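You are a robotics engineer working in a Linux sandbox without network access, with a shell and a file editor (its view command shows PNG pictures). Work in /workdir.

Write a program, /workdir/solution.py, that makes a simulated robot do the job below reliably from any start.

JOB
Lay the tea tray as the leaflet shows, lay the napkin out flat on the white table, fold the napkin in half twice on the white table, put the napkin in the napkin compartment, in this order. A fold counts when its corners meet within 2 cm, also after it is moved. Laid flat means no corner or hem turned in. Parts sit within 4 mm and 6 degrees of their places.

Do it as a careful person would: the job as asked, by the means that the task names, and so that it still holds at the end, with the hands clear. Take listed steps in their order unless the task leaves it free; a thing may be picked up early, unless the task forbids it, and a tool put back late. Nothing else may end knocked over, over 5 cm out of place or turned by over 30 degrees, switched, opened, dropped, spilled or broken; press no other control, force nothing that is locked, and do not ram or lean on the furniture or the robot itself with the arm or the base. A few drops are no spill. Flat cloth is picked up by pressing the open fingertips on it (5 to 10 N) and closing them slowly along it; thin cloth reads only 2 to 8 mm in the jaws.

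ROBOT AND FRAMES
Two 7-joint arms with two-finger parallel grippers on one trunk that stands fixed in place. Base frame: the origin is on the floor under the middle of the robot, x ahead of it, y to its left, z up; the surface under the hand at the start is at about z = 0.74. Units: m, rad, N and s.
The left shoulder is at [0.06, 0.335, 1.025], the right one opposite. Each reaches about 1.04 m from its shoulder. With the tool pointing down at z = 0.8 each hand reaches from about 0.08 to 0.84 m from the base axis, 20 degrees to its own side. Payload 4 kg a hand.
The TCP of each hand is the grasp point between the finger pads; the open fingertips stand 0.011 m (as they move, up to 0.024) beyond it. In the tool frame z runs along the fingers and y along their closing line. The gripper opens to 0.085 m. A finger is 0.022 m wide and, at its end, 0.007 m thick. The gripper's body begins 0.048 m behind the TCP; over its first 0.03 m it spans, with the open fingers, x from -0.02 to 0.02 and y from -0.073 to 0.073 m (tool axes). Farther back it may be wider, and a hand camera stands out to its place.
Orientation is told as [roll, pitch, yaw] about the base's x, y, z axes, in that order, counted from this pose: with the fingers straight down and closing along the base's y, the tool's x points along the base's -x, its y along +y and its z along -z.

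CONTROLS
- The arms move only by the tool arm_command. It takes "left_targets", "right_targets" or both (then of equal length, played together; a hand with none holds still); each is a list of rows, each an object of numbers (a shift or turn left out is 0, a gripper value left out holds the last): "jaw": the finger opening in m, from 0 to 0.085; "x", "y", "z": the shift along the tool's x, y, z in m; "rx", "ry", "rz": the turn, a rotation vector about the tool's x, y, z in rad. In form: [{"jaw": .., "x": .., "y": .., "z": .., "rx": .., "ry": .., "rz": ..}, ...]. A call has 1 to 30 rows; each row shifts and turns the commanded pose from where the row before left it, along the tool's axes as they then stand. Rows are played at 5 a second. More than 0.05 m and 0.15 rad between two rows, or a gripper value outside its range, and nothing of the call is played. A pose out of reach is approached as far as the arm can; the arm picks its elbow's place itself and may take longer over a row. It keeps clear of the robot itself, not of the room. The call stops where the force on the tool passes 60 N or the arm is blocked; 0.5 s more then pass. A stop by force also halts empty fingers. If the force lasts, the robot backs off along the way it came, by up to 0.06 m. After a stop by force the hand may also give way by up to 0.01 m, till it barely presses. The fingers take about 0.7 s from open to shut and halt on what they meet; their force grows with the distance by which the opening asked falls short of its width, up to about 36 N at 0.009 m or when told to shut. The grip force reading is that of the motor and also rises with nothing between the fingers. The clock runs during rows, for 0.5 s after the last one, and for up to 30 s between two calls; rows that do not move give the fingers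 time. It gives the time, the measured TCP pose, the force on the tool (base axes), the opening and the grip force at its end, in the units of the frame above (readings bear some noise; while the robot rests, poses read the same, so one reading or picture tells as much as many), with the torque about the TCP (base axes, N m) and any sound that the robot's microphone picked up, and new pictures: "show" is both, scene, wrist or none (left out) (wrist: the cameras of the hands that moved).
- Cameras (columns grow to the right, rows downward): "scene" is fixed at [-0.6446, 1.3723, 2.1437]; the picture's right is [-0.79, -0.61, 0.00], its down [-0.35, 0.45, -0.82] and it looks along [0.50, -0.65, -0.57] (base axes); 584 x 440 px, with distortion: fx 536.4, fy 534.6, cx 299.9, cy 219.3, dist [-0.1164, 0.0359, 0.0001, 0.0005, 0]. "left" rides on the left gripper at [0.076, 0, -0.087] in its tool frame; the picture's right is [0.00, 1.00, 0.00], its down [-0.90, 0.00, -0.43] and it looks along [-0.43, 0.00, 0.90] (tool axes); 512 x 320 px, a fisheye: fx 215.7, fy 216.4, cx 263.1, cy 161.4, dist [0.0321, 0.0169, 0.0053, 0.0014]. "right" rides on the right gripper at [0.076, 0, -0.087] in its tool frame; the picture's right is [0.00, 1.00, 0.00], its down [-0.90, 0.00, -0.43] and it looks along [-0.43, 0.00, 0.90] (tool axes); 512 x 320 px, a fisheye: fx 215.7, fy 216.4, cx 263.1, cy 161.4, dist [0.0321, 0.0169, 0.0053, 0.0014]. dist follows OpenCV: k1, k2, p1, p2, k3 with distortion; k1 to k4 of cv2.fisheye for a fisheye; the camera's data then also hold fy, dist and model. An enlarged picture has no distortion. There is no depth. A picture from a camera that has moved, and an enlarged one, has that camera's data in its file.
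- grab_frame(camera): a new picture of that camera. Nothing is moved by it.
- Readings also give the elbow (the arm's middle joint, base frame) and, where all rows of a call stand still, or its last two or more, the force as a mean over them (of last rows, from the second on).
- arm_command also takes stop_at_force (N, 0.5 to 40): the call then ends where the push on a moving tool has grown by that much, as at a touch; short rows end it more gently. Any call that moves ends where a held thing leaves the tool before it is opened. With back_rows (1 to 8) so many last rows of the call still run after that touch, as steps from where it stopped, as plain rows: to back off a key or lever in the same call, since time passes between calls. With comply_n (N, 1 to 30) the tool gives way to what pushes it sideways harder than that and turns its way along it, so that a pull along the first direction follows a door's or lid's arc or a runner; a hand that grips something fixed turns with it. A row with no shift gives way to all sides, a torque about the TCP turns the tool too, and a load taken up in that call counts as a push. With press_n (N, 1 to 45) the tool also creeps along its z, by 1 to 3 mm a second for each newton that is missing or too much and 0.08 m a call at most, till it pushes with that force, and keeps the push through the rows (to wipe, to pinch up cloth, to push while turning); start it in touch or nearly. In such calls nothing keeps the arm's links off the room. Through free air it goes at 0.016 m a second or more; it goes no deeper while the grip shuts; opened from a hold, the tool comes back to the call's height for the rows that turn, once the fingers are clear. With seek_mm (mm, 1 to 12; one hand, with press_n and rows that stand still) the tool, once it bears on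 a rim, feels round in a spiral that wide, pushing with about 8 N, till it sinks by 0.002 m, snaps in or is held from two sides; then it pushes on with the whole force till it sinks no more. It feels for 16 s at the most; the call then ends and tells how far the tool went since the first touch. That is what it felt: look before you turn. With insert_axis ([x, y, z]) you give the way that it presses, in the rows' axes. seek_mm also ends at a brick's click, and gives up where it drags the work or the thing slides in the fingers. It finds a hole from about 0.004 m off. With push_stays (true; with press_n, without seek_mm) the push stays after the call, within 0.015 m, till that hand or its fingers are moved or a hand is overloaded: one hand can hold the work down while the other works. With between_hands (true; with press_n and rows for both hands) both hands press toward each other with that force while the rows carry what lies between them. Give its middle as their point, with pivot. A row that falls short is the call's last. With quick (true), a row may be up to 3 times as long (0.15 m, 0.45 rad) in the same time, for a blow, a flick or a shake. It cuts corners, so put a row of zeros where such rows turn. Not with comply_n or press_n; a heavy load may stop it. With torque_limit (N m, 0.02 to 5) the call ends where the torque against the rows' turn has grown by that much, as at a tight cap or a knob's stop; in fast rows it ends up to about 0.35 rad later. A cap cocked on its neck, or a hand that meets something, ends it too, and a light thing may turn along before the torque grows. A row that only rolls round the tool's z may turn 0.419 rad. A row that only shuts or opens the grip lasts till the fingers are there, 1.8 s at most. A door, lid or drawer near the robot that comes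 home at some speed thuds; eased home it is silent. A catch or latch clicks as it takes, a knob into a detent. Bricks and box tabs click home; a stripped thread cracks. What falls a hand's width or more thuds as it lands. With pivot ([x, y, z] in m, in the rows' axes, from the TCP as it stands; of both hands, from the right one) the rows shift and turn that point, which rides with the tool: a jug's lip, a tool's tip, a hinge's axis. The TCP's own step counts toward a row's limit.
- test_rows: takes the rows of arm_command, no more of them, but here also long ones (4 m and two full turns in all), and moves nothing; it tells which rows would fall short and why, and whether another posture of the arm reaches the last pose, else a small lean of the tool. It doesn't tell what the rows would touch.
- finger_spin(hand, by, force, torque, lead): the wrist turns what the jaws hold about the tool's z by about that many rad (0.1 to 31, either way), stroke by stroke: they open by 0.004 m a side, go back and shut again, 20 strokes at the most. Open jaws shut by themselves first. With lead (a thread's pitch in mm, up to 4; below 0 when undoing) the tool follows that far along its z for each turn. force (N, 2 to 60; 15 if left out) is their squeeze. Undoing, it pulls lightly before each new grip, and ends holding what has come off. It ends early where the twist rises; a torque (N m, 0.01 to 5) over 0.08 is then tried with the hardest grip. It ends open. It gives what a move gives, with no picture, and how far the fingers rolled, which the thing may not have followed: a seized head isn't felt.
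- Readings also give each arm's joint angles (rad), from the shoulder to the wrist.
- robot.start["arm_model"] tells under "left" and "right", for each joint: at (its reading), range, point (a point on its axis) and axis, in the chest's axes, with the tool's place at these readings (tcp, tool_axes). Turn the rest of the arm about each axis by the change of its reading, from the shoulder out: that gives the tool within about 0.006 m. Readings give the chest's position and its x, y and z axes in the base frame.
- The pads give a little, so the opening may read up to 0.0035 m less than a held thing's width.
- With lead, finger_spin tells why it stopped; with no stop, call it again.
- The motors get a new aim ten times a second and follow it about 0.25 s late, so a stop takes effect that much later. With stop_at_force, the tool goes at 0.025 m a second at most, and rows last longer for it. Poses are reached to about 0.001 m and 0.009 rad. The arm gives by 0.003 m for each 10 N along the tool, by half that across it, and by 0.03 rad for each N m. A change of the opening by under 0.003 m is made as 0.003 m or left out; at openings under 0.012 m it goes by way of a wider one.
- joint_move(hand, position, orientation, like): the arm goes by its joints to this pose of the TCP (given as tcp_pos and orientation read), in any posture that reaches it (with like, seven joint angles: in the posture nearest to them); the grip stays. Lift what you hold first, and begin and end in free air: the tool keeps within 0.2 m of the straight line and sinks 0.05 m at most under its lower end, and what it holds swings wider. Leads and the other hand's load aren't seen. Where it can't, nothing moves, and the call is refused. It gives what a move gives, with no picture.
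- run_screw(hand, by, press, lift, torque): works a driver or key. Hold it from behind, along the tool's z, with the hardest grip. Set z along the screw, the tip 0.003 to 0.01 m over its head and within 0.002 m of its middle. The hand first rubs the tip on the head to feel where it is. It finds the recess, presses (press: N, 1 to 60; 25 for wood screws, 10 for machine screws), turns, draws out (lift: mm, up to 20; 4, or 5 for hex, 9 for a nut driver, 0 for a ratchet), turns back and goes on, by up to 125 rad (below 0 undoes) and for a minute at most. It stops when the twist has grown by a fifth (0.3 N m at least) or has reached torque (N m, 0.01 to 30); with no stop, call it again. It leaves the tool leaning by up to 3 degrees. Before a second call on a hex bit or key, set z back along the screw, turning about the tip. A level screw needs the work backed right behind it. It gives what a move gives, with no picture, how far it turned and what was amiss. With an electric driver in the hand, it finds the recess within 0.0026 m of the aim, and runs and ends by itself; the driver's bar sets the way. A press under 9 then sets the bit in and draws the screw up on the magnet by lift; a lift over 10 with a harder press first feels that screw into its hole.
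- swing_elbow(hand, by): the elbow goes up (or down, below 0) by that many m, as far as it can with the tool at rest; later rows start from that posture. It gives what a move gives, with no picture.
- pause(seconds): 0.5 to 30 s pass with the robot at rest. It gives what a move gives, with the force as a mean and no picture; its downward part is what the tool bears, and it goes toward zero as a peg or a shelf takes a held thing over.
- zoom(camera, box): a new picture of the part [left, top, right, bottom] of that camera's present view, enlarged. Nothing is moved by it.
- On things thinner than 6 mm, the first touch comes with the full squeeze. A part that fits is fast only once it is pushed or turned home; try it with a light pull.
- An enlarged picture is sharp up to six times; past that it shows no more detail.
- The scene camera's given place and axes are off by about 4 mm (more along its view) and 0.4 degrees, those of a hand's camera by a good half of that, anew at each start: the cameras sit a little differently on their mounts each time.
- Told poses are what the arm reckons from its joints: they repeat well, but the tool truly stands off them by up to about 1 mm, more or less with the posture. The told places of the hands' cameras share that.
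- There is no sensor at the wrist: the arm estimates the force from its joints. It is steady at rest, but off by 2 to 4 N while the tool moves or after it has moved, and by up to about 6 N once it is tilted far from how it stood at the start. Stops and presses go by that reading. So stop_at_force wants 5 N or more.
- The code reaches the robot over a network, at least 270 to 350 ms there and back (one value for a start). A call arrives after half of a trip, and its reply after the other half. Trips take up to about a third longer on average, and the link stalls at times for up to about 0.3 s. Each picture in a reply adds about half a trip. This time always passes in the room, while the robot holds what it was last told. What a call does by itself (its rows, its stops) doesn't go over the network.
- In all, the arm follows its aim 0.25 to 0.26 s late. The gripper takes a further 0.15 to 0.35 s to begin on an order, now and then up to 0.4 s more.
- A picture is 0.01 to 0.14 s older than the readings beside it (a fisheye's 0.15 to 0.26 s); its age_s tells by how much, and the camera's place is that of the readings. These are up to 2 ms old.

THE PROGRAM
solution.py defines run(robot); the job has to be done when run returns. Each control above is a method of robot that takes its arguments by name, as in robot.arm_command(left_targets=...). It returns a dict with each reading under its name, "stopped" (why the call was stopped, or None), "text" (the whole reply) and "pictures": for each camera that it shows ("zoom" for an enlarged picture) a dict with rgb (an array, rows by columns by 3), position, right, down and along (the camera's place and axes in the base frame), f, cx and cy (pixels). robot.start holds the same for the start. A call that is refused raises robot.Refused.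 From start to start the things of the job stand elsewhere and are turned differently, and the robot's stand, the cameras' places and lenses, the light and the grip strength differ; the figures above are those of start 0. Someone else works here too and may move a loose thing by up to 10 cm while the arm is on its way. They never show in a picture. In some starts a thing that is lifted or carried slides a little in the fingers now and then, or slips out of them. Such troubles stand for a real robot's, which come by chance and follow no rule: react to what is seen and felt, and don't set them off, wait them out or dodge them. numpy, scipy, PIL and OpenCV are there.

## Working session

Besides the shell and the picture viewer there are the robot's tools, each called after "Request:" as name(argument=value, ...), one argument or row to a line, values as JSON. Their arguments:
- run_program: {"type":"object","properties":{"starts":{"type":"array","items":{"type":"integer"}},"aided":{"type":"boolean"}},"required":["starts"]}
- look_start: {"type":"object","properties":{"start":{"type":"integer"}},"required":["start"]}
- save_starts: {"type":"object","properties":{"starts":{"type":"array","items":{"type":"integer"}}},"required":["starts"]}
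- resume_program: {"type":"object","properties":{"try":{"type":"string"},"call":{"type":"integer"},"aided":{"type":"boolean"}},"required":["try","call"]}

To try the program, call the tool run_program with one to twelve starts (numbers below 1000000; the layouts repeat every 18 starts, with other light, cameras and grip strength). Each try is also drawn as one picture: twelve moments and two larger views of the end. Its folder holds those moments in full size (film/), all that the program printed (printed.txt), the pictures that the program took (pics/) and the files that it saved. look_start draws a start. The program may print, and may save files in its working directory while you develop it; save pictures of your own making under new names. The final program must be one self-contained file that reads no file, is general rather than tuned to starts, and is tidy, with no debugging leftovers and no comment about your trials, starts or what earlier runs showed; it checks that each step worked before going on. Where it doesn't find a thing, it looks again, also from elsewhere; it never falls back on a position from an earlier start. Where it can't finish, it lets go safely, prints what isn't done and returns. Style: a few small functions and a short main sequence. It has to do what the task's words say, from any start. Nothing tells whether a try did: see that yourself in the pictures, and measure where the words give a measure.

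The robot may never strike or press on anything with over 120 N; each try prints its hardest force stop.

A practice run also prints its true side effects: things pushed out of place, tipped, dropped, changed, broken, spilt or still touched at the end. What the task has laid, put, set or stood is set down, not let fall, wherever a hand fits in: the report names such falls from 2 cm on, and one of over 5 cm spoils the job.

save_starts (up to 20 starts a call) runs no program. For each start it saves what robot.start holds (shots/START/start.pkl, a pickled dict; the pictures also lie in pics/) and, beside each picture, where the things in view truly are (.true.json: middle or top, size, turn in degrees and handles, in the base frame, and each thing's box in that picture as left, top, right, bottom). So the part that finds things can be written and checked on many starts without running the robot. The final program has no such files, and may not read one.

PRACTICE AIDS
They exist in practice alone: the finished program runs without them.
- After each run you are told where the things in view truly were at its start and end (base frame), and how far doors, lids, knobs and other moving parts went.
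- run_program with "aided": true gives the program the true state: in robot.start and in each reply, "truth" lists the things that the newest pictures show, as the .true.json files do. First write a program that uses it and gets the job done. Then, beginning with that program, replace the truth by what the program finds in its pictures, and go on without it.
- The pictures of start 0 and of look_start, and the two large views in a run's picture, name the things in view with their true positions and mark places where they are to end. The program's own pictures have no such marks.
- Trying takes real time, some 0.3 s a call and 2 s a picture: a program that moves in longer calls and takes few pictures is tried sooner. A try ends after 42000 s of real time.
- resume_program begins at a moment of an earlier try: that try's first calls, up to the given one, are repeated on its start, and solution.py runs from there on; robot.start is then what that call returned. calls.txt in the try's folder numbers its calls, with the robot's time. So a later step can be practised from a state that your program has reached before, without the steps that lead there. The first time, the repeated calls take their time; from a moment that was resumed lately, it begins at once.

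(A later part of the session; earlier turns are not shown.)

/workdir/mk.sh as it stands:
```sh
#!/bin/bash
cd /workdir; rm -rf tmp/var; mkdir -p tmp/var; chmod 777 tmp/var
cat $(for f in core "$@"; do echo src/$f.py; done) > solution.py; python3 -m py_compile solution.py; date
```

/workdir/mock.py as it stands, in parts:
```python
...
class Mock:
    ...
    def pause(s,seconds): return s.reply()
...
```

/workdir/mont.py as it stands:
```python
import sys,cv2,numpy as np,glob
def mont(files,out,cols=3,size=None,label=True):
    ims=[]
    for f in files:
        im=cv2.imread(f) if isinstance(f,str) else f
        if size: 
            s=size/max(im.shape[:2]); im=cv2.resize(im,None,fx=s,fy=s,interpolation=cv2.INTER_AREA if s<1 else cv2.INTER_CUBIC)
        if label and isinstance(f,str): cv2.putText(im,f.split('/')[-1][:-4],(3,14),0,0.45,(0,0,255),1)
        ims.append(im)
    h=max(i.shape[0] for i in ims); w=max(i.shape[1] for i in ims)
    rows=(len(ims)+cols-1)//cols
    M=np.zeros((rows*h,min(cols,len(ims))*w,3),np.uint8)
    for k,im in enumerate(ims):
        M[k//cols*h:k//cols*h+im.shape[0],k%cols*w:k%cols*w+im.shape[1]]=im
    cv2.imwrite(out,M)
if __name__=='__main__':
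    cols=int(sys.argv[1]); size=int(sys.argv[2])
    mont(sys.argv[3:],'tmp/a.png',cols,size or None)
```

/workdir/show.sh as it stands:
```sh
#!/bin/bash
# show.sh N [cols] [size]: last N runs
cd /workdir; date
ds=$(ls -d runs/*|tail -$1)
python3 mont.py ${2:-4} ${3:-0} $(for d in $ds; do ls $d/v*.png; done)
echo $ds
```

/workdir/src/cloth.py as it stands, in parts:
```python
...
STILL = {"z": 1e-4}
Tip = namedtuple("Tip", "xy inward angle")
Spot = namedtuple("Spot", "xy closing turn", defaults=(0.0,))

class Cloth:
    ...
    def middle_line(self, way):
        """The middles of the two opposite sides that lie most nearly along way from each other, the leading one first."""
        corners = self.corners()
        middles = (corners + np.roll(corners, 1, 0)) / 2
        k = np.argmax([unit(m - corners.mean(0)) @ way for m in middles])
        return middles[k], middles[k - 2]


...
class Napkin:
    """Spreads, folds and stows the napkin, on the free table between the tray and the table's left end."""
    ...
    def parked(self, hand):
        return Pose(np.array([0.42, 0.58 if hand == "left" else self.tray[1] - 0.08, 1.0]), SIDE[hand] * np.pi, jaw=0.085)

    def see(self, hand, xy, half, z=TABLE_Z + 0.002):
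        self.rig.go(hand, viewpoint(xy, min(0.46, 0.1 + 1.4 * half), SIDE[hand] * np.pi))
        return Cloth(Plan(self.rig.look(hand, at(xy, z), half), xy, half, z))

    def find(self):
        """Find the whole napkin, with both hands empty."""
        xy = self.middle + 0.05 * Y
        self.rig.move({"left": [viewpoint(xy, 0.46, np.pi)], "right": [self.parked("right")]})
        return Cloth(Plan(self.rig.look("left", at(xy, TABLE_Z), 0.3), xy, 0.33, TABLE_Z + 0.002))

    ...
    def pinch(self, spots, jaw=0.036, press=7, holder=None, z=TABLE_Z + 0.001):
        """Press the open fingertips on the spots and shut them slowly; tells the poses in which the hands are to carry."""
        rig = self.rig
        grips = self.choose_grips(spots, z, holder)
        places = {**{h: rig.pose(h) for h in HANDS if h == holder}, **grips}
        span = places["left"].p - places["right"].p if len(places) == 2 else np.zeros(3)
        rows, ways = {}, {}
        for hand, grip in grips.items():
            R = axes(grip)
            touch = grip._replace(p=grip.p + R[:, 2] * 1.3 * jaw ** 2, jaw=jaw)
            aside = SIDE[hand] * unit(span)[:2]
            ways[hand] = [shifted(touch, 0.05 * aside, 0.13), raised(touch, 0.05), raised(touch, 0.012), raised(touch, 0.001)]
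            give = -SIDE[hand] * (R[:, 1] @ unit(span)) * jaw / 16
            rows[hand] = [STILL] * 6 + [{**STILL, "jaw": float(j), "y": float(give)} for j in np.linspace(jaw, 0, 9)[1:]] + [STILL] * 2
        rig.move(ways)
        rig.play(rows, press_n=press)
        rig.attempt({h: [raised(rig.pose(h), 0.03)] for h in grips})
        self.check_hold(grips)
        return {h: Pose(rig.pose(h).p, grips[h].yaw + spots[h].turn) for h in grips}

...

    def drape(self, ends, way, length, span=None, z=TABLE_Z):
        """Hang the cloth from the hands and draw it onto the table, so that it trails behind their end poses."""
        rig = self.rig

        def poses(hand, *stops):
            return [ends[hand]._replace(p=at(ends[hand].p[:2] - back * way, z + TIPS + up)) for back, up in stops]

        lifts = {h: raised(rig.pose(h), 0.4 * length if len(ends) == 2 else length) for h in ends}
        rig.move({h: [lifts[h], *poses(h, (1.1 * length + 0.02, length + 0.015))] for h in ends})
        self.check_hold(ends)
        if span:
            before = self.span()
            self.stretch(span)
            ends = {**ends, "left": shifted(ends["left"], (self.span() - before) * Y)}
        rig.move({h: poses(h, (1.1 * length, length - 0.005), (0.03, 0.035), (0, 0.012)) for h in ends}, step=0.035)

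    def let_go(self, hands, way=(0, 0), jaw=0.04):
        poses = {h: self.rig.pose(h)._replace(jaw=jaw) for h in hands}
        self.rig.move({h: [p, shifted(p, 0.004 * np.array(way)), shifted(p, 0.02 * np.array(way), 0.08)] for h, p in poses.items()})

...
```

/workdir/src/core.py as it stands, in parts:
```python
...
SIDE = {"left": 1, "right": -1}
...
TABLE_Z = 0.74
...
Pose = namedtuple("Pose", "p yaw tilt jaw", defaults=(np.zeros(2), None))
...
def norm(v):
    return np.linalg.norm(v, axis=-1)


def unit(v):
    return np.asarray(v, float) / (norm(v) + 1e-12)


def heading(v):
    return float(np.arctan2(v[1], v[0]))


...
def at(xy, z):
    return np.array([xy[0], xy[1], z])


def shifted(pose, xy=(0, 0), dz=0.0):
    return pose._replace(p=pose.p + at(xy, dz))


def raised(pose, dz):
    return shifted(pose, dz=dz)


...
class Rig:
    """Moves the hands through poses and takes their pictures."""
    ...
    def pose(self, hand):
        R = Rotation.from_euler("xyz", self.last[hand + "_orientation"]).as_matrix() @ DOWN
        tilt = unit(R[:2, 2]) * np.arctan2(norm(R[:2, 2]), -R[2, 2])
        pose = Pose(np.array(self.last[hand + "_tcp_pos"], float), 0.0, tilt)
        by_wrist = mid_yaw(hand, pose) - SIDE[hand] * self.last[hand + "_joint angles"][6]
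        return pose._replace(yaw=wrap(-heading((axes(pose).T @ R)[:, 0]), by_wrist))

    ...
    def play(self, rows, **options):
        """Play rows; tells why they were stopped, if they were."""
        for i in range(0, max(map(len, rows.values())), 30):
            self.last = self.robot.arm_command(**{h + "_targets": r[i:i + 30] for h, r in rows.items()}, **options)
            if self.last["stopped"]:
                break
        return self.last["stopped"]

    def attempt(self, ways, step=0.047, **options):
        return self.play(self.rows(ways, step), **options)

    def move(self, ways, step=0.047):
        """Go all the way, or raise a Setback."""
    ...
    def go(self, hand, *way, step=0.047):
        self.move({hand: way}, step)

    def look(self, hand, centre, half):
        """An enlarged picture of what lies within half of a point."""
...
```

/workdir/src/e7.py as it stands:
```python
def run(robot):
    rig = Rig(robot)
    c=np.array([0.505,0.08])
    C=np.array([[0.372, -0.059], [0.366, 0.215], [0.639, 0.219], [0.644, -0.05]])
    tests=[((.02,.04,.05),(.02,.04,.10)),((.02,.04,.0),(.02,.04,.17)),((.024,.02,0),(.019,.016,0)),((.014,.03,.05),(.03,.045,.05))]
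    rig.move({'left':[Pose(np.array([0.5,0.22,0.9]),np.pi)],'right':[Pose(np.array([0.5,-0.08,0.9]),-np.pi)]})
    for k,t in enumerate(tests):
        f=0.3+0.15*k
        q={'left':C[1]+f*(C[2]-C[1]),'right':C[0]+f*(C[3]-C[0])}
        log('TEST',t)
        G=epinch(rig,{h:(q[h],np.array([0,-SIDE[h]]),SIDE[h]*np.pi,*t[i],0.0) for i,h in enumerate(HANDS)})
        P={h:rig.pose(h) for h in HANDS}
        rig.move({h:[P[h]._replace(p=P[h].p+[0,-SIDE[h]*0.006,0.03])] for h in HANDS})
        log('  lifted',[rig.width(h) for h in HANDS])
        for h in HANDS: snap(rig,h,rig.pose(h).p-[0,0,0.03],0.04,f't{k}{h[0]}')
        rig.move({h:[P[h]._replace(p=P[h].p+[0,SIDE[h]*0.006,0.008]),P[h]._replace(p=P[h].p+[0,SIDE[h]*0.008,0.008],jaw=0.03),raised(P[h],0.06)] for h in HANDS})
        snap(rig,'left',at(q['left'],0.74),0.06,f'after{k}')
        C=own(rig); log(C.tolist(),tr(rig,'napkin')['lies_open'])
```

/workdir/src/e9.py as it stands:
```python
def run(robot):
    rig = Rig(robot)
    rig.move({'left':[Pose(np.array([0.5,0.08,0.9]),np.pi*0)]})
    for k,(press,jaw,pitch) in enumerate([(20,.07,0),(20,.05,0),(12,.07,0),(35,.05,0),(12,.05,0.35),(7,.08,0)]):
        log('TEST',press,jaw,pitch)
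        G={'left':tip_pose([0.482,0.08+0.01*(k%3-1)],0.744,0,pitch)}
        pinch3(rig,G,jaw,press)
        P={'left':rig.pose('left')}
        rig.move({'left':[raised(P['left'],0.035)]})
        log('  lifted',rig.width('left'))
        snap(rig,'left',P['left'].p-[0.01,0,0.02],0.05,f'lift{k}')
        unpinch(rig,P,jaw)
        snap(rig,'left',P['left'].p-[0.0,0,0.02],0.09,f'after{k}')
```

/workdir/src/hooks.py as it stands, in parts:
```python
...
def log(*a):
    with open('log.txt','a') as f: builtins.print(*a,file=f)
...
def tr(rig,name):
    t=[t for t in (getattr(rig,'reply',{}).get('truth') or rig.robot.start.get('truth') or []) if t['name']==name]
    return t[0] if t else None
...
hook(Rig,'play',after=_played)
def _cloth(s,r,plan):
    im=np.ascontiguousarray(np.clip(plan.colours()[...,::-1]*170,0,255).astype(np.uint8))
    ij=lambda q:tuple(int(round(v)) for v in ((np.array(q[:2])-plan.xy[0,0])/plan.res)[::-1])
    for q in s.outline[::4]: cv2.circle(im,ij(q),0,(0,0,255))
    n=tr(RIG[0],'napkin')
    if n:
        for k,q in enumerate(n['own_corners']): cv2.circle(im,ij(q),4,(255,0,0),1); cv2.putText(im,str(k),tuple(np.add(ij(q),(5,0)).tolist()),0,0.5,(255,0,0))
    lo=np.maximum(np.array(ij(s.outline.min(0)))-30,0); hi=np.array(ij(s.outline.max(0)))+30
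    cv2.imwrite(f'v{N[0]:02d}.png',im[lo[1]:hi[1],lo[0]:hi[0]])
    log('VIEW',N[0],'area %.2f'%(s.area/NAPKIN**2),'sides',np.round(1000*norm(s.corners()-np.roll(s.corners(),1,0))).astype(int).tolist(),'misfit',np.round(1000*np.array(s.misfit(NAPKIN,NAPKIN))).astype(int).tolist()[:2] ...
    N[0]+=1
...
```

View /workdir/tmp/a.png

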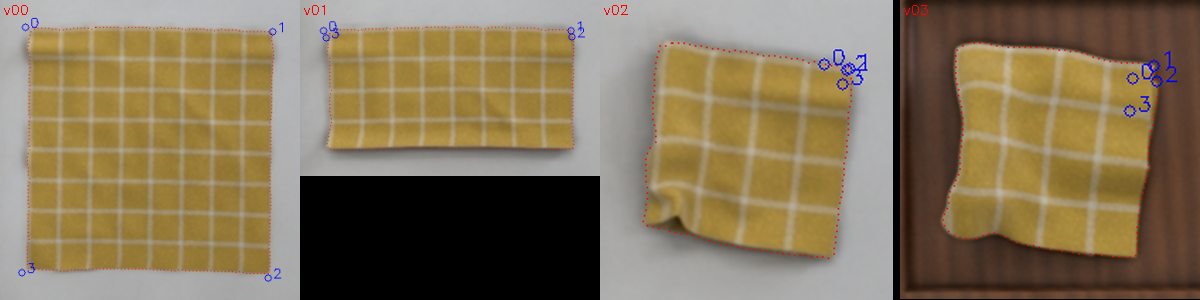

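```bash
cd /workdir && python3 - <<'E'
import re
s=open('src/hooks.py').read()
s=s.replace("""(n['own_corners'],n['lies_open']) if n else '')""","""corner_note(n) if n else '')""")
s=s.replace("def _cloth(s,r,plan):","""def corner_note(n):
    c=np.array(n['own_corners']); d=norm(c[:,None]-c[None])
    if d.max()<0.08: return 'open %.2f SPREAD %.0f'%(n['lies_open'],1000*d.max()),np.round(1000*(c-c.mean(0))[:,:2]).astype(int).tolist(),np.round(c.mean(0),3).tolist()
    if n['lies_open']>0.4 and np.sort(d,1)[:,1].max()<0.05:
        pr=[(i,j) for i in range(4) for j in range(i) if d[i,j]<0.05]
        return 'open %.2f PAIRS'%n['lies_open'],[(i,j,np.round(1000*(c[i]-c[j])[:2]).astype(int).tolist()) for i,j in pr],np.round(c.mean(0),3).tolist()
    return 'open %.2f'%n['lies_open'],c.tolist()
def _cloth(s,r,plan):""")
open('src/hooks.py','w').write(s)
E
cat > src/e14.py <<'E'
def unpinch(rig,hands,jaw,press=6):
    rig.move({h:[raised(rig.pose(h),-0.008)] for h in hands})
    rig.play({h:[STILL]*4+[{**STILL,'jaw':float(j)} for j in np.linspace(0.012,jaw,6)]+[STILL] for h in hands},press_n=press)
    rig.attempt({h:[raised(rig.pose(h),0.08)] for h in hands})
def run(robot):
    rig = Rig(robot)
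    nap=Napkin(rig,np.array([0.505,-0.23]))
    strip=nap.find()
    rig.go('left',nap.parked('left'))
    ends = strip.middle_line(X); along = unit(ends[0] - ends[1])
    carry=nap.pinch({'right': Spot((ends[0]+ends[1])/2, heading(along) + np.pi / 2)}, jaw=0.066, press=19)
    nap.drape({'right': shifted(rig.pose('right'),-0.04*Y)}, -Y, 0.11)
    nap.let_go(['right'])
    sq=nap.see('right',np.array([0.49,0.09]),0.13)
    for k in range(2):
        crease, hem = sq.middle_line(-Y); inward = unit(hem - crease)
        if k==0: carry = nap.pinch({"right": Spot(crease + 0.010 * inward, heading(inward)+np.pi/2, np.pi / 2 - heading(inward))}, jaw=0.05, press=15)
        else: carry = nap.pinch({"right": Spot(crease + 0.028 * inward, heading(inward), np.pi / 2 - heading(inward))}, jaw=0.06, press=15)
        nap.drape({"right": carry["right"]._replace(p=at([0.49,0.03], 0))}, -Y, 0.135)
        unpinch(rig,['right'],(0.05,0.06)[k])
        sq=nap.see('right',np.array([0.49,0.09]),0.13)
E
./mk.sh cloth hooks e14; for r in 015 016 017 018 019 020; do echo $r; cat runs/${r}_start12/log.txt 2>/dev/null | cut -c1-170 | head -8; done
```

```text
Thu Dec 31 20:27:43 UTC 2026
015
variant 0
pressed t 82.6 real 110 | l jaw 0.0408 p [0.4783, 0.1646, 0.7642] yaw 180 tilt [0. 0.] F [-3.6, 3.0, 21.2] | r jaw 0.0716 p [0.4826, -0.0111, 0.7574] yaw -180 tilt [ 0. -
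pinched None t 89.1 real 164 | l jaw 0.0016 p [0.4818, 0.1589, 0.7661] yaw 180 tilt [ 0. -1.] F [0.2, -5.3, 21.5] | r jaw 0.0032 p [0.4849, -0.0087, 0.7658] yaw -180 tilt
  SHORT left 0.0136 [0.48, 0.672, 0.152, 1.829, -0.164, 0.654, -0.23] []
  SHORT right 0.0143 [0.674, 0.799, 0.045, 1.529, -0.047, 0.815, -0.607] []
  lifted [0.0016, 0.0032]
016
variant 1
pressed t 82.6 real 20 | l jaw 0.04 p [0.4781, 0.1649, 0.7645] yaw 180 tilt [-0.  0.] F [-0.5, 2.5, 7.8] | r jaw 0.0703 p [0.4812, -0.0127, 0.758] yaw -180 tilt [ 0. -0.]
pinched None t 90.3 real 83 | l jaw 0.0016 p [0.479, 0.1635, 0.7658] yaw 180 tilt [ 0. -0.] F [1.3, 0.0, 7.7] | r jaw 0.0092 p [0.4825, -0.0113, 0.766] yaw -180 tilt [0. 
  lifted [0.0016, 0.0089]
017
TEST 20 0.07 0
pinched None t 89.3 real 59 | l jaw 0.0029 p [0.4857, 0.0675, 0.7657] yaw 0 tilt [ 1. -1.] F [1.2, 2.3, 20.2]
  SHORT left 0.0119 [0.25, 0.815, -0.492, 1.651, 0.501, 0.803, 2.173] []
  lifted 0.0029
TEST 20 0.05 0
pinched None t 111.0 real 228 | l jaw 0.0056 p [0.4847, 0.0786, 0.7657] yaw 0 tilt [0. 0.] F [1.1, 1.4, 20.0]
  SHORT left 0.0117 [0.211, 0.817, -0.518, 1.663, 0.518, 0.806, 2.18] []
  lifted 0.0029
018
0.013548916801405783
pinched None t 92.8 real 107 | l jaw 0.0024 p [0.5926, 0.0771, 0.7658] yaw 180 tilt [-2. -0.] F [0.5, 2.8, 18.7] | r jaw 0.0029 p [0.4826, 0.0808, 0.7677] yaw -0 tilt [21
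  SHORT left 0.0139 [0.367, 0.766, 0.155, 1.29, -0.138, 1.162, -0.185] []
  SHORT right 0.0182 [0.82, 0.866, -0.396, 1.218, 0.705, 1.058, 1.737] []
hung t 94.6 real 123 | l jaw 0.0024 p [0.5859, 0.1682, 0.874] yaw 180 tilt [-4. -0.] F [0.2, 1.2, 0.4] | r jaw 0.0029 p [0.4712, 0.1624, 0.8715] yaw 0 tilt [19. -1.] F [1
laid t 97.9 real 152 | l jaw 0.0024 p [0.5907, 0.0156, 0.7798] yaw 180 tilt [-3.  0.] F [-3.0, 1.3, 0.6] | r jaw 0.0029 p [0.474, 0.0144, 0.7826] yaw -0 tilt [20.  0.] F 
  VIEW 1 fold2 [[0.462, 0.106, 0.741], [0.462, 0.12, 0.742], [0.456, 0.117, 0.741], [0.469, 0.113, 0.741]] 0.27 top 0.765
end t 103.0 real 168 | l jaw 0.0852 p [0.53, 0.0898, 0.9505] yaw 180 tilt [12.  0.] F [0.5, -0.6, 0.8] | r jaw 0.0408 p [0.4108, -0.2801, 1.0012] yaw -90 tilt [-0. -0.] F
019
variant 0
pinched None t 121.0 real 266 | r jaw 0.0056 p [0.5795, 0.0044, 0.7658] yaw -225 tilt [0. 0.] F [-0.6, 0.8, 14.9]
  SHORT right 0.0128 [0.663, 0.974, 0.199, 1.175, -0.197, 1.007, -1.236] []
hung t 127.1 real 314 | r jaw 0.0029 p [0.3675, -0.15, 0.9468] yaw -225 tilt [-0. -0.] F [0.0, 0.8, -0.2]
  VIEW 1 in [[0.416, -0.152, 0.747], [0.407, -0.151, 0.749], [0.404, -0.148, 0.747], [0.416, -0.155, 0.748]] 0.19 top 0.786
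020
variant 1
pinched None t 119.6 real 112 | r jaw 0.0067 p [0.5326, 0.0128, 0.766] yaw -180 tilt [1. 1.] F [-1.1, 2.0, 16.3]
  SHORT right 0.0128 [0.668, 0.901, 0.086, 1.328, -0.082, 0.913, -0.562] []
hung t 123.4 real 149 | r jaw 0.0032 p [0.4451, -0.1427, 0.9017] yaw -180 tilt [0. 0.] F [2.4, 1.3, -1.0]
  VIEW 1 in [[0.378, -0.193, 0.747], [0.386, -0.182, 0.748], [0.371, -0.187, 0.747], [0.382, -0.193, 0.748]] 0.24 top 0.779
```

Request:
resume_program(
  try="026_start12",
  call=37,
  aided=true,
)

```text
start 12: the program ran to its end; ended at 221 s after 31 calls; force stops 0; side effects: none; picture: runs/027_start12/film.png
truly, at the start (base frame, m): coaster middle [0.543, -0.565, 0.748], turned -109.0 degrees; teacup middle [0.568, -0.47, 0.773], turned 114.0 degrees; teacup cover middle [0.372, -0.51, 0.753], turned 176.0 degrees; sugar pot middle [0.716, -0.43, 0.761], turned 135.0 degrees; sugar pot lid middle [0.648, -0.561, 0.753], turned 82.0 degrees; creamer middle [0.4, -0.396, 0.766], turned -74.0 degrees; napkin middle [0.49, 0.098, 0.764], its own corners [[0.541, 0.122, 0.741], [0.493, 0.183, 0.76], [0.429, 0.166, 0.743], [0.544, 0.082, 0.757]], 21% lying open; white table top [0.645, -0.03, 0.74], turned 90.0 degrees; napkin compartment top [0.445, -0.23, 0.746], turned -90.0 degrees; tea tray middle [0.505, -0.23, 0.749], turned -90.0 degrees; leaflet middle [0.842, -0.164, 0.873], turned -93.0 degrees
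truly, at the end (base frame, m): coaster middle [0.543, -0.565, 0.748], turned -109.0 degrees; teacup middle [0.568, -0.47, 0.773], turned 114.0 degrees; teacup cover middle [0.372, -0.51, 0.753], turned 176.0 degrees; sugar pot middle [0.716, -0.43, 0.761], turned 135.0 degrees; sugar pot lid middle [0.648, -0.561, 0.753], turned 82.0 degrees; creamer middle [0.4, -0.396, 0.766], turned -74.0 degrees; napkin middle [0.495, 0.068, 0.748], its own corners [[0.481, 0.106, 0.741], [0.416, 0.121, 0.742], [0.418, 0.135, 0.741], [0.46, 0.117, 0.741]], 23% lying open; white table top [0.645, -0.03, 0.74], turned 90.0 degrees; napkin compartment top [0.445, -0.23, 0.746], turned -90.0 degrees; tea tray middle [0.505, -0.23, 0.749], turned -90.0 degrees
```

```bash
cd /workdir && cat runs/027_start12/log.txt | cut -c1-200; ./show.sh 1 4 300
```

```text
VIEW 0 area 0.50 sides [276, 135, 270, 135] misfit [6, 5] ('open 0.51 PAIRS', [(2, 1, [7, 1]), (3, 0, [8, 3])], [0.422, 0.081, 0.741])
  hold t 146.2 real 218 | r jaw 2.9 p [0.484, 0.085, 0.781] yaw -180 tilt 0 F [2, 0, -1]
  hold t 148.2 real 232 | r jaw 2.9 p [0.485, 0.185, 0.888] yaw -180 tilt 0 F [0, 1, -2]
  laid t 150.5 real 249 | r jaw 2.9 p [0.485, 0.046, 0.777] yaw -180 tilt 0 F [1, 2, 1]
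VIEW 1 area 0.28 sides [140, 140, 140, 148] misfit [8, 7] ('open 0.27 SPREAD 18', [[-4, -9], [-1, 8], [-6, 2], [12, -1]], [0.417, 0.147, 0.741])
  hold t 166.8 real 325 | r jaw 2.4 p [0.486, 0.025, 0.787] yaw -90 tilt 0 F [1, 0, 0]
  hold t 169.2 real 342 | r jaw 2.4 p [0.489, 0.198, 0.913] yaw -90 tilt 0 F [0, 1, 0]
  laid t 172.4 real 365 | r jaw 2.4 p [0.49, 0.031, 0.774] yaw -90 tilt 0 F [1, 2, 2]
VIEW 2 area 0.25 sides [112, 130, 163, 155] misfit [26, 18] ('open 0.24 SPREAD 74', [[45, -3], [-28, -16], [-24, 6], [6, 12]], [0.417, 0.133, 0.741])
  hold t 206.4 real 614 | r jaw 4.0 p [0.476, 0.051, 0.79] yaw -174 tilt 0 F [1, 0, -2]
  hold t 208.8 real 638 | r jaw 4.0 p [0.49, 0.198, 0.912] yaw -180 tilt 1 F [1, 0, -1]
  laid t 211.3 real 663 | r jaw 4.3 p [0.489, 0.031, 0.776] yaw -180 tilt 0 F [0, 2, 0]
VIEW 3 area 0.24 sides [114, 136, 139, 155] misfit [25, 17] ('open 0.23 SPREAD 69', [[37, -14], [-28, 1], [-26, 15], [16, -3]], [0.444, 0.12, 0.741])
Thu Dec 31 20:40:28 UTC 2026
runs/027_start12
```

View /workdir/tmp/a.png

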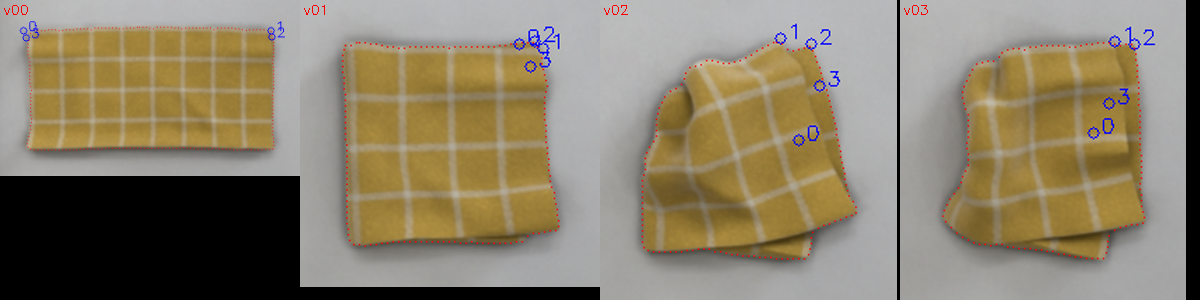

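```bash
cd /workdir && python3 - <<'E'
s=open('src/cloth.py').read()
s=s.replace('''Spot = namedtuple("Spot", "xy closing turn", defaults=(0.0,))''','''# A place to pinch: the heading of the closing line, the turn to follow, and the side whose finger is to stand still.
Spot = namedtuple("Spot", "xy closing turn anchor", defaults=(0.0, np.zeros(2)))''')
s=s.replace('''            give = -SIDE[hand] * (R[:, 1] @ unit(span)) * jaw / 16
''','''            give = R[:2, 1] @ (spots[hand].anchor - aside) * jaw / 16
''')
s=s.replace('''    def drape(self, ends, way, length, span=None, z=TABLE_Z):''','''    def drape(self, ends, way, length, span=None, z=TABLE_Z, drag=0.0):''')
s=s.replace('''(1.1 * length + 0.02, length + 0.015))''','''(drag + 1.1 * length + 0.02, length + 0.015))''')
s=s.replace('''poses(h, (1.1 * length, length - 0.005), (0.03, 0.035), (0, 0.012))''','''poses(h, (drag + 1.1 * length, length - 0.005), (drag + 0.03, 0.035), (drag / 2, 0.018), (0, 0.012))''')
open('src/cloth.py','w').write(s)
s=open('src/hooks.py').read()
s=s.replace("corner_note(n) if n else '')","(corner_note(n),n['top_z']) if n else '')")
open('src/hooks.py','w').write(s)
E
cat > src/e14.py <<'E'
def run(robot):
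    rig = Rig(robot)
    nap=Napkin(rig,np.array([0.505,-0.23]))
    strip=nap.find()
    rig.go('left',nap.parked('left'))
    ends = strip.middle_line(X); along = unit(ends[0] - ends[1])
    carry=nap.pinch({'right': Spot((ends[0]+ends[1])/2, heading(along) + np.pi / 2)}, jaw=0.066, press=19)
    nap.drape({'right': shifted(rig.pose('right'),-0.04*Y)}, -Y, 0.11, drag=0.05)
    nap.let_go(['right'])
    sq=nap.see('right',np.array([0.49,0.09]),0.13)
    for k in range(2):
        crease, hem = sq.middle_line(-Y); inward = unit(hem - crease)
        s,jaw,press=((0.035,0.05,10),(0.05,0.065,14))[k]
        carry = nap.pinch({"right": Spot(crease + (s-jaw/2) * inward, heading(inward), np.pi / 2 - heading(inward),inward)}, jaw=jaw, press=press)
        nap.drape({"right": carry["right"]._replace(p=at([0.49,0.05], 0))}, -Y, 0.125, drag=0.04)
        nap.let_go(['right'])
        sq=nap.see('right',np.array([0.49,0.09]),0.13)
E
./mk.sh cloth hooks e14
```

```text
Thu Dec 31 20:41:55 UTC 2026
```

Request:
resume_program(
  try="026_start12",
  call=37,
  aided=true,
)

```text
start 12: the program ran to its end; ended at 191 s after 27 calls; force stops 0; side effects: none; picture: runs/028_start12/film.png
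truly, at the start (base frame, m): coaster middle [0.543, -0.565, 0.748], turned -109.0 degrees; teacup middle [0.568, -0.47, 0.773], turned 114.0 degrees; teacup cover middle [0.372, -0.51, 0.753], turned 176.0 degrees; sugar pot middle [0.716, -0.43, 0.761], turned 135.0 degrees; sugar pot lid middle [0.648, -0.561, 0.753], turned 82.0 degrees; creamer middle [0.4, -0.396, 0.766], turned -74.0 degrees; napkin middle [0.49, 0.098, 0.764], its own corners [[0.541, 0.122, 0.741], [0.493, 0.183, 0.76], [0.429, 0.166, 0.743], [0.544, 0.082, 0.757]], 21% lying open; white table top [0.645, -0.03, 0.74], turned 90.0 degrees; napkin compartment top [0.445, -0.23, 0.746], turned -90.0 degrees; tea tray middle [0.505, -0.23, 0.749], turned -90.0 degrees; leaflet middle [0.842, -0.164, 0.873], turned -93.0 degrees
truly, at the end (base frame, m): coaster middle [0.543, -0.565, 0.748], turned -109.0 degrees; teacup middle [0.568, -0.47, 0.773], turned 114.0 degrees; teacup cover middle [0.372, -0.51, 0.753], turned 176.0 degrees; sugar pot middle [0.716, -0.43, 0.761], turned 135.0 degrees; sugar pot lid middle [0.648, -0.561, 0.753], turned 82.0 degrees; creamer middle [0.4, -0.396, 0.766], turned -74.0 degrees; napkin middle [0.491, 0.075, 0.747], its own corners [[0.431, 0.145, 0.741], [0.437, 0.144, 0.745], [0.435, 0.149, 0.741], [0.433, 0.127, 0.742]], 25% lying open; white table top [0.645, -0.03, 0.74], turned 90.0 degrees; napkin compartment top [0.445, -0.23, 0.746], turned -90.0 degrees; tea tray middle [0.505, -0.23, 0.749], turned -90.0 degrees
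```

```bash
cd /workdir && cat runs/028_start12/log.txt | cut -c1-200; ./show.sh 1 4 300
```

```text
VIEW 0 area 0.50 sides [277, 135, 270, 135] misfit [6, 5] (('open 0.51 PAIRS', [(2, 1, [7, 1]), (3, 0, [8, 3])], [0.422, 0.081, 0.741]), 0.755)
  hold t 146.5 real 98 | r jaw 2.4 p [0.483, 0.084, 0.782] yaw -180 tilt 0 F [0, 1, 0]
  hold t 148.7 real 113 | r jaw 2.4 p [0.484, 0.235, 0.889] yaw -180 tilt 3 F [2, 0, 0]
  laid t 151.2 real 130 | r jaw 2.4 p [0.484, 0.046, 0.776] yaw -180 tilt 0 F [1, 2, 0]
VIEW 1 area 0.29 sides [137, 155, 142, 148] misfit [15, 10] (('open 0.28 SPREAD 38', [[-13, -15], [1, 6], [10, 16], [3, -6]], [0.42, 0.151, 0.742]), 0.77)
  hold t 163.2 real 181 | r jaw 8.4 p [0.483, 0.052, 0.79] yaw -178 tilt 0 F [2, 2, -1]
  hold t 165.8 real 195 | r jaw 8.9 p [0.49, 0.248, 0.903] yaw -180 tilt 6 F [0, 0, -1]
  laid t 168.4 real 210 | r jaw 8.4 p [0.49, 0.05, 0.777] yaw -180 tilt 0 F [1, 1, -1]
VIEW 2 area 0.27 sides [148, 141, 144, 136] misfit [10, 8] (('open 0.26 SPREAD 28', [[-8, -6], [4, 5], [6, 13], [-3, -13]], [0.434, 0.162, 0.742]), 0.771)
  hold t 181.0 real 272 | r jaw 2.4 p [0.495, 0.078, 0.785] yaw -182 tilt 0 F [0, 1, 0]
  hold t 183.5 real 293 | r jaw 2.4 p [0.489, 0.247, 0.905] yaw -180 tilt 6 F [1, 1, -1]
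  laid t 186.0 real 326 | r jaw 2.4 p [0.492, 0.051, 0.777] yaw -180 tilt 0 F [1, 2, 0]
VIEW 3 area 0.26 sides [145, 134, 136, 140] misfit [16, 14] (('open 0.25 SPREAD 22', [[-3, 4], [3, 3], [1, 8], [-1, -14]], [0.434, 0.141, 0.742]), 0.772)
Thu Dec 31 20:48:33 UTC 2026
runs/028_start12
```

View /workdir/tmp/a.png

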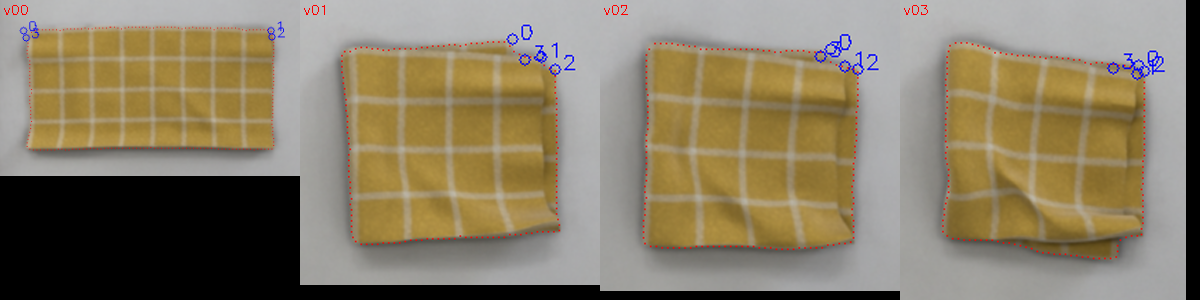

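```bash
cd /workdir && grep -n "fold" -i src/e9.py src/e8.py src/e7.py 2>/dev/null | head; cat runs/014_start12/log.txt | cut -c1-220; tail -32 runs/014_start12/solution.py; cat runs/028_start12/calls.txt | tail -28 | head -14
```

```text
src/e8.py:12:    view(rig,'left',c,0.17,'fold1')
src/e8.py:19:    view(rig,'left',c,0.14,'fold2')
pinched None t 64.2 real 42 | l jaw 0.0019 p [0.5034, 0.2013, 0.7656] yaw 270 tilt [0. 0.] F [-0.4, -0.6, 8.0] | r jaw 0.0019 p [0.5087, -0.038, 0.7653] yaw -90 tilt [0. 0.] F [1.3, 2.3, 6.8]
hung t 66.3 real 55 | l jaw 0.0019 p [0.4121, 0.2015, 0.8919] yaw 270 tilt [ 0. -0.] F [2.4, 0.6, 0.8] | r jaw 0.0019 p [0.4189, -0.0382, 0.8914] yaw -90 tilt [-0. -0.] F [-0.1, 1.6, -1.2]
laid t 69.9 real 81 | l jaw 0.0019 p [0.5772, 0.201, 0.7776] yaw 270 tilt [ 0. -0.] F [0.4, 0.9, 1.3] | r jaw 0.0019 p [0.5817, -0.0401, 0.7767] yaw -90 tilt [-0. -0.] F [1.4, 1.0, -0.4]
  VIEW 1 fold1 [[0.466, -0.061, 0.741], [0.459, 0.213, 0.742], [0.462, 0.216, 0.741], [0.469, -0.059, 0.741]] 0.5 top 0.754
pinched None t 82.2 real 130 | l jaw 0.0016 p [0.5313, 0.0784, 0.7656] yaw 182 tilt [ 0. -0.] F [0.4, 3.3, 6.6]
hung t 83.9 real 141 | l jaw 0.0016 p [0.5293, 0.0269, 0.8909] yaw 181 tilt [-0. -0.] F [0.8, 2.5, -0.8]
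laid t 86.9 real 157 | l jaw 0.0016 p [0.5294, 0.1915, 0.7763] yaw 181 tilt [-0. -0.] F [0.8, -0.1, 0.6]
  VIEW 3 fold2 [[0.451, 0.072, 0.742], [0.481, 0.074, 0.741], [0.528, 0.193, 0.741], [0.511, 0.006, 0.745]] 0.28 top 0.779
    return G
def pinch2(rig,G,jaw=0.04,press=7,k=8):
    rig.move({h:[raised(g,0.05)._replace(jaw=jaw),raised(g,0.012),raised(g,0.001)] for h,g in G.items()})
    rows=[{'z':0.0001}]*5+[{'jaw':float(j),'z':0.0001} for j in np.linspace(jaw,0,k+1)[1:]]+[{'z':0.0001}]*2
    rig.last=rig.robot.arm_command(**{h+'_targets':rows for h in G},press_n=press)
    rep(rig,'pinched '+str(rig.last['stopped']),G)
def drape(rig,G,hang,way,lean=0.0,back=0.0):
    def P(h,s,z,t=0.0): return G[h]._replace(p=at(G[h].p[:2]+way*(s-back),0.765+z),tilt=-way*t)
    rig.move({h:[raised(rig.pose(h),0.02),P(h,0,hang+0.01)] for h in G})
    rep(rig,'hung',G); snap(rig,'scene',at(G['left'].p,0.8),0.2,'hung')
    rig.move({h:[P(h,0.02,hang),P(h,hang*1.2,0.03,lean),P(h,hang*1.2+0.02,0.012,lean)] for h in G},step=0.03)
    rep(rig,'laid',G)
    rig.move({h:[P(h,hang*1.2+0.02,0.012,lean)._replace(jaw=0.04),P(h,hang*1.2+0.03,0.07,lean)] for h in G})
def run(robot):
    rig = Rig(robot)
    C=np.array([[0.372, -0.059], [0.366, 0.215], [0.639, 0.219], [0.644, -0.05]])
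    q={'left':(C[1]+C[2])/2-[0,0.016],'right':(C[0]+C[3])/2+[0,0.016]}
    G={h:tip_pose(q[h],0.741,SIDE[h]*np.pi/2,0) for h in HANDS}
    G['left']=G['left']._replace(yaw=1.5*np.pi)
    rig.move({h:[raised(G[h],0.15)] for h in HANDS})
    pinch2(rig,G)
    drape(rig,G,0.12,np.array([1.0,0]),back=0.09)
    c=np.array([0.505,0.08])
    rig.move({'left':[look_pose(c,0.98)._replace(yaw=np.pi,tilt=np.array([0.2,0]))],'right':[park('right',-0.03)]})
    view(rig,'left',c,0.17,'fold1')
    C=own(rig)
    c=C.mean(0)+[0.066,0]
    G={'left':tip_pose(c,0.743,np.pi+heading(C[1]+C[2]-C[0]-C[3])-np.pi/2,0)}
    pinch2(rig,G)
    drape(rig,G,0.12,np.array([0,1.0]),back=0.05)
    rig.move({'left':[look_pose(c,0.98)._replace(yaw=np.pi,tilt=np.array([0.2,0]))]})
    view(rig,'left',c,0.14,'fold2')
37 125.6 s zoom
38 126.8 s arm_command
39 127.1 s zoom
40 131.2 s arm_command
41 134.7 s arm_command
42 145.3 s arm_command
43 146.5 s arm_command
44 148.7 s arm_command
45 151.2 s arm_command
46 153.5 s arm_command
47 155.4 s arm_command
48 155.8 s zoom
49 158.1 s arm_command
50 162.1 s arm_command
```

```bash
cd /workdir && cat >> src/hooks.py <<'E'
def peek(rig,tag,cam='right',xy=None,half=0.13,save=False):
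    if save:
        pic=rig.look(cam,at(xy,0.75),half); cv2.imwrite(f'v{N[0]:02d}.png',pic['rgb'][...,::-1]); N[0]+=1
    else: rig.reply=rig.robot.grab_frame(camera=cam)
    n=tr(rig,'napkin'); log('  peek',tag,corner_note(n) if n else None,n and n['top_z'])
E
cat > src/e14.py <<'E'
def run(robot):
    rig = Rig(robot)
    nap=Napkin(rig,np.array([0.505,-0.23]))
    rig.go('left',Pose(np.array([0.40,0.27,0.9]),np.pi*0.75,jaw=0.085),Pose(np.array([0.37,0.21,0.79]),np.pi*0.75,np.radians(55)*unit([0.75,-0.66]),0.085))
    c=np.array([0.48,0.09])
    pk=lambda t: peek(rig,t,'left',c,0.11,True)
    pk('held')
    rig.go('right',rig.pose('right')._replace(jaw=0.012)); rig.robot.pause(seconds=1); pk('open 12')
    rig.go('right',raised(rig.pose('right'),0.06),step=0.01); pk('lifted')
E
./mk.sh cloth hooks e14
```

```text
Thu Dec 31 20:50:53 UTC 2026
```

Request:
resume_program(
  try="028_start12",
  call=45,
  aided=true,
)

```text
start 12: the program ran to its end; ended at 163 s after 7 calls; force stops 0; side effects: tt napkin is still touched; picture: runs/029_start12/film.png
truly, at the start (base frame, m): coaster middle [0.543, -0.565, 0.748], turned -109.0 degrees; teacup middle [0.568, -0.47, 0.773], turned 114.0 degrees; teacup cover middle [0.372, -0.51, 0.753], turned 176.0 degrees; sugar pot middle [0.716, -0.43, 0.761], turned 135.0 degrees; sugar pot lid middle [0.648, -0.561, 0.753], turned 82.0 degrees; creamer middle [0.4, -0.396, 0.766], turned -74.0 degrees; napkin middle [0.49, 0.098, 0.764], its own corners [[0.541, 0.122, 0.741], [0.493, 0.183, 0.76], [0.429, 0.166, 0.743], [0.544, 0.082, 0.757]], 21% lying open; white table top [0.645, -0.03, 0.74], turned 90.0 degrees; napkin compartment top [0.445, -0.23, 0.746], turned -90.0 degrees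; tea tray middle [0.505, -0.23, 0.749], turned -90.0 degrees; leaflet middle [0.842, -0.164, 0.873], turned -93.0 degrees
truly, at the end (base frame, m): coaster middle [0.543, -0.565, 0.748], turned -109.0 degrees; teacup middle [0.568, -0.47, 0.773], turned 114.0 degrees; teacup cover middle [0.372, -0.51, 0.753], turned 176.0 degrees; sugar pot middle [0.716, -0.43, 0.761], turned 135.0 degrees; sugar pot lid middle [0.648, -0.561, 0.753], turned 82.0 degrees; creamer middle [0.4, -0.396, 0.766], turned -74.0 degrees; napkin middle [0.488, 0.075, 0.768], its own corners [[0.413, 0.112, 0.741], [0.423, 0.122, 0.745], [0.436, 0.144, 0.741], [0.428, 0.121, 0.741]], 21% lying open; white table top [0.645, -0.03, 0.74], turned 90.0 degrees; napkin compartment top [0.445, -0.23, 0.746], turned -90.0 degrees; tea tray middle [0.505, -0.23, 0.749], turned -90.0 degrees; leaflet middle [0.842, -0.164, 0.873], turned -93.0 degrees
```

```bash
cd /workdir && cat runs/029_start12/log.txt | cut -c1-200; ./show.sh 1 3 450
```

```text
  peek held ('open 0.25 SPREAD 38', [[-13, -15], [1, 5], [10, 16], [3, -7]], [0.42, 0.151, 0.742]) 0.778
  peek open 12 ('open 0.25 SPREAD 38', [[-13, -15], [1, 6], [10, 16], [3, -7]], [0.42, 0.151, 0.742]) 0.778
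  peek lifted ('open 0.21 SPREAD 39', [[-12, -13], [-2, -3], [11, 19], [3, -4]], [0.425, 0.125, 0.742]) 0.831
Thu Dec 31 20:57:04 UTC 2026
runs/029_start12
```

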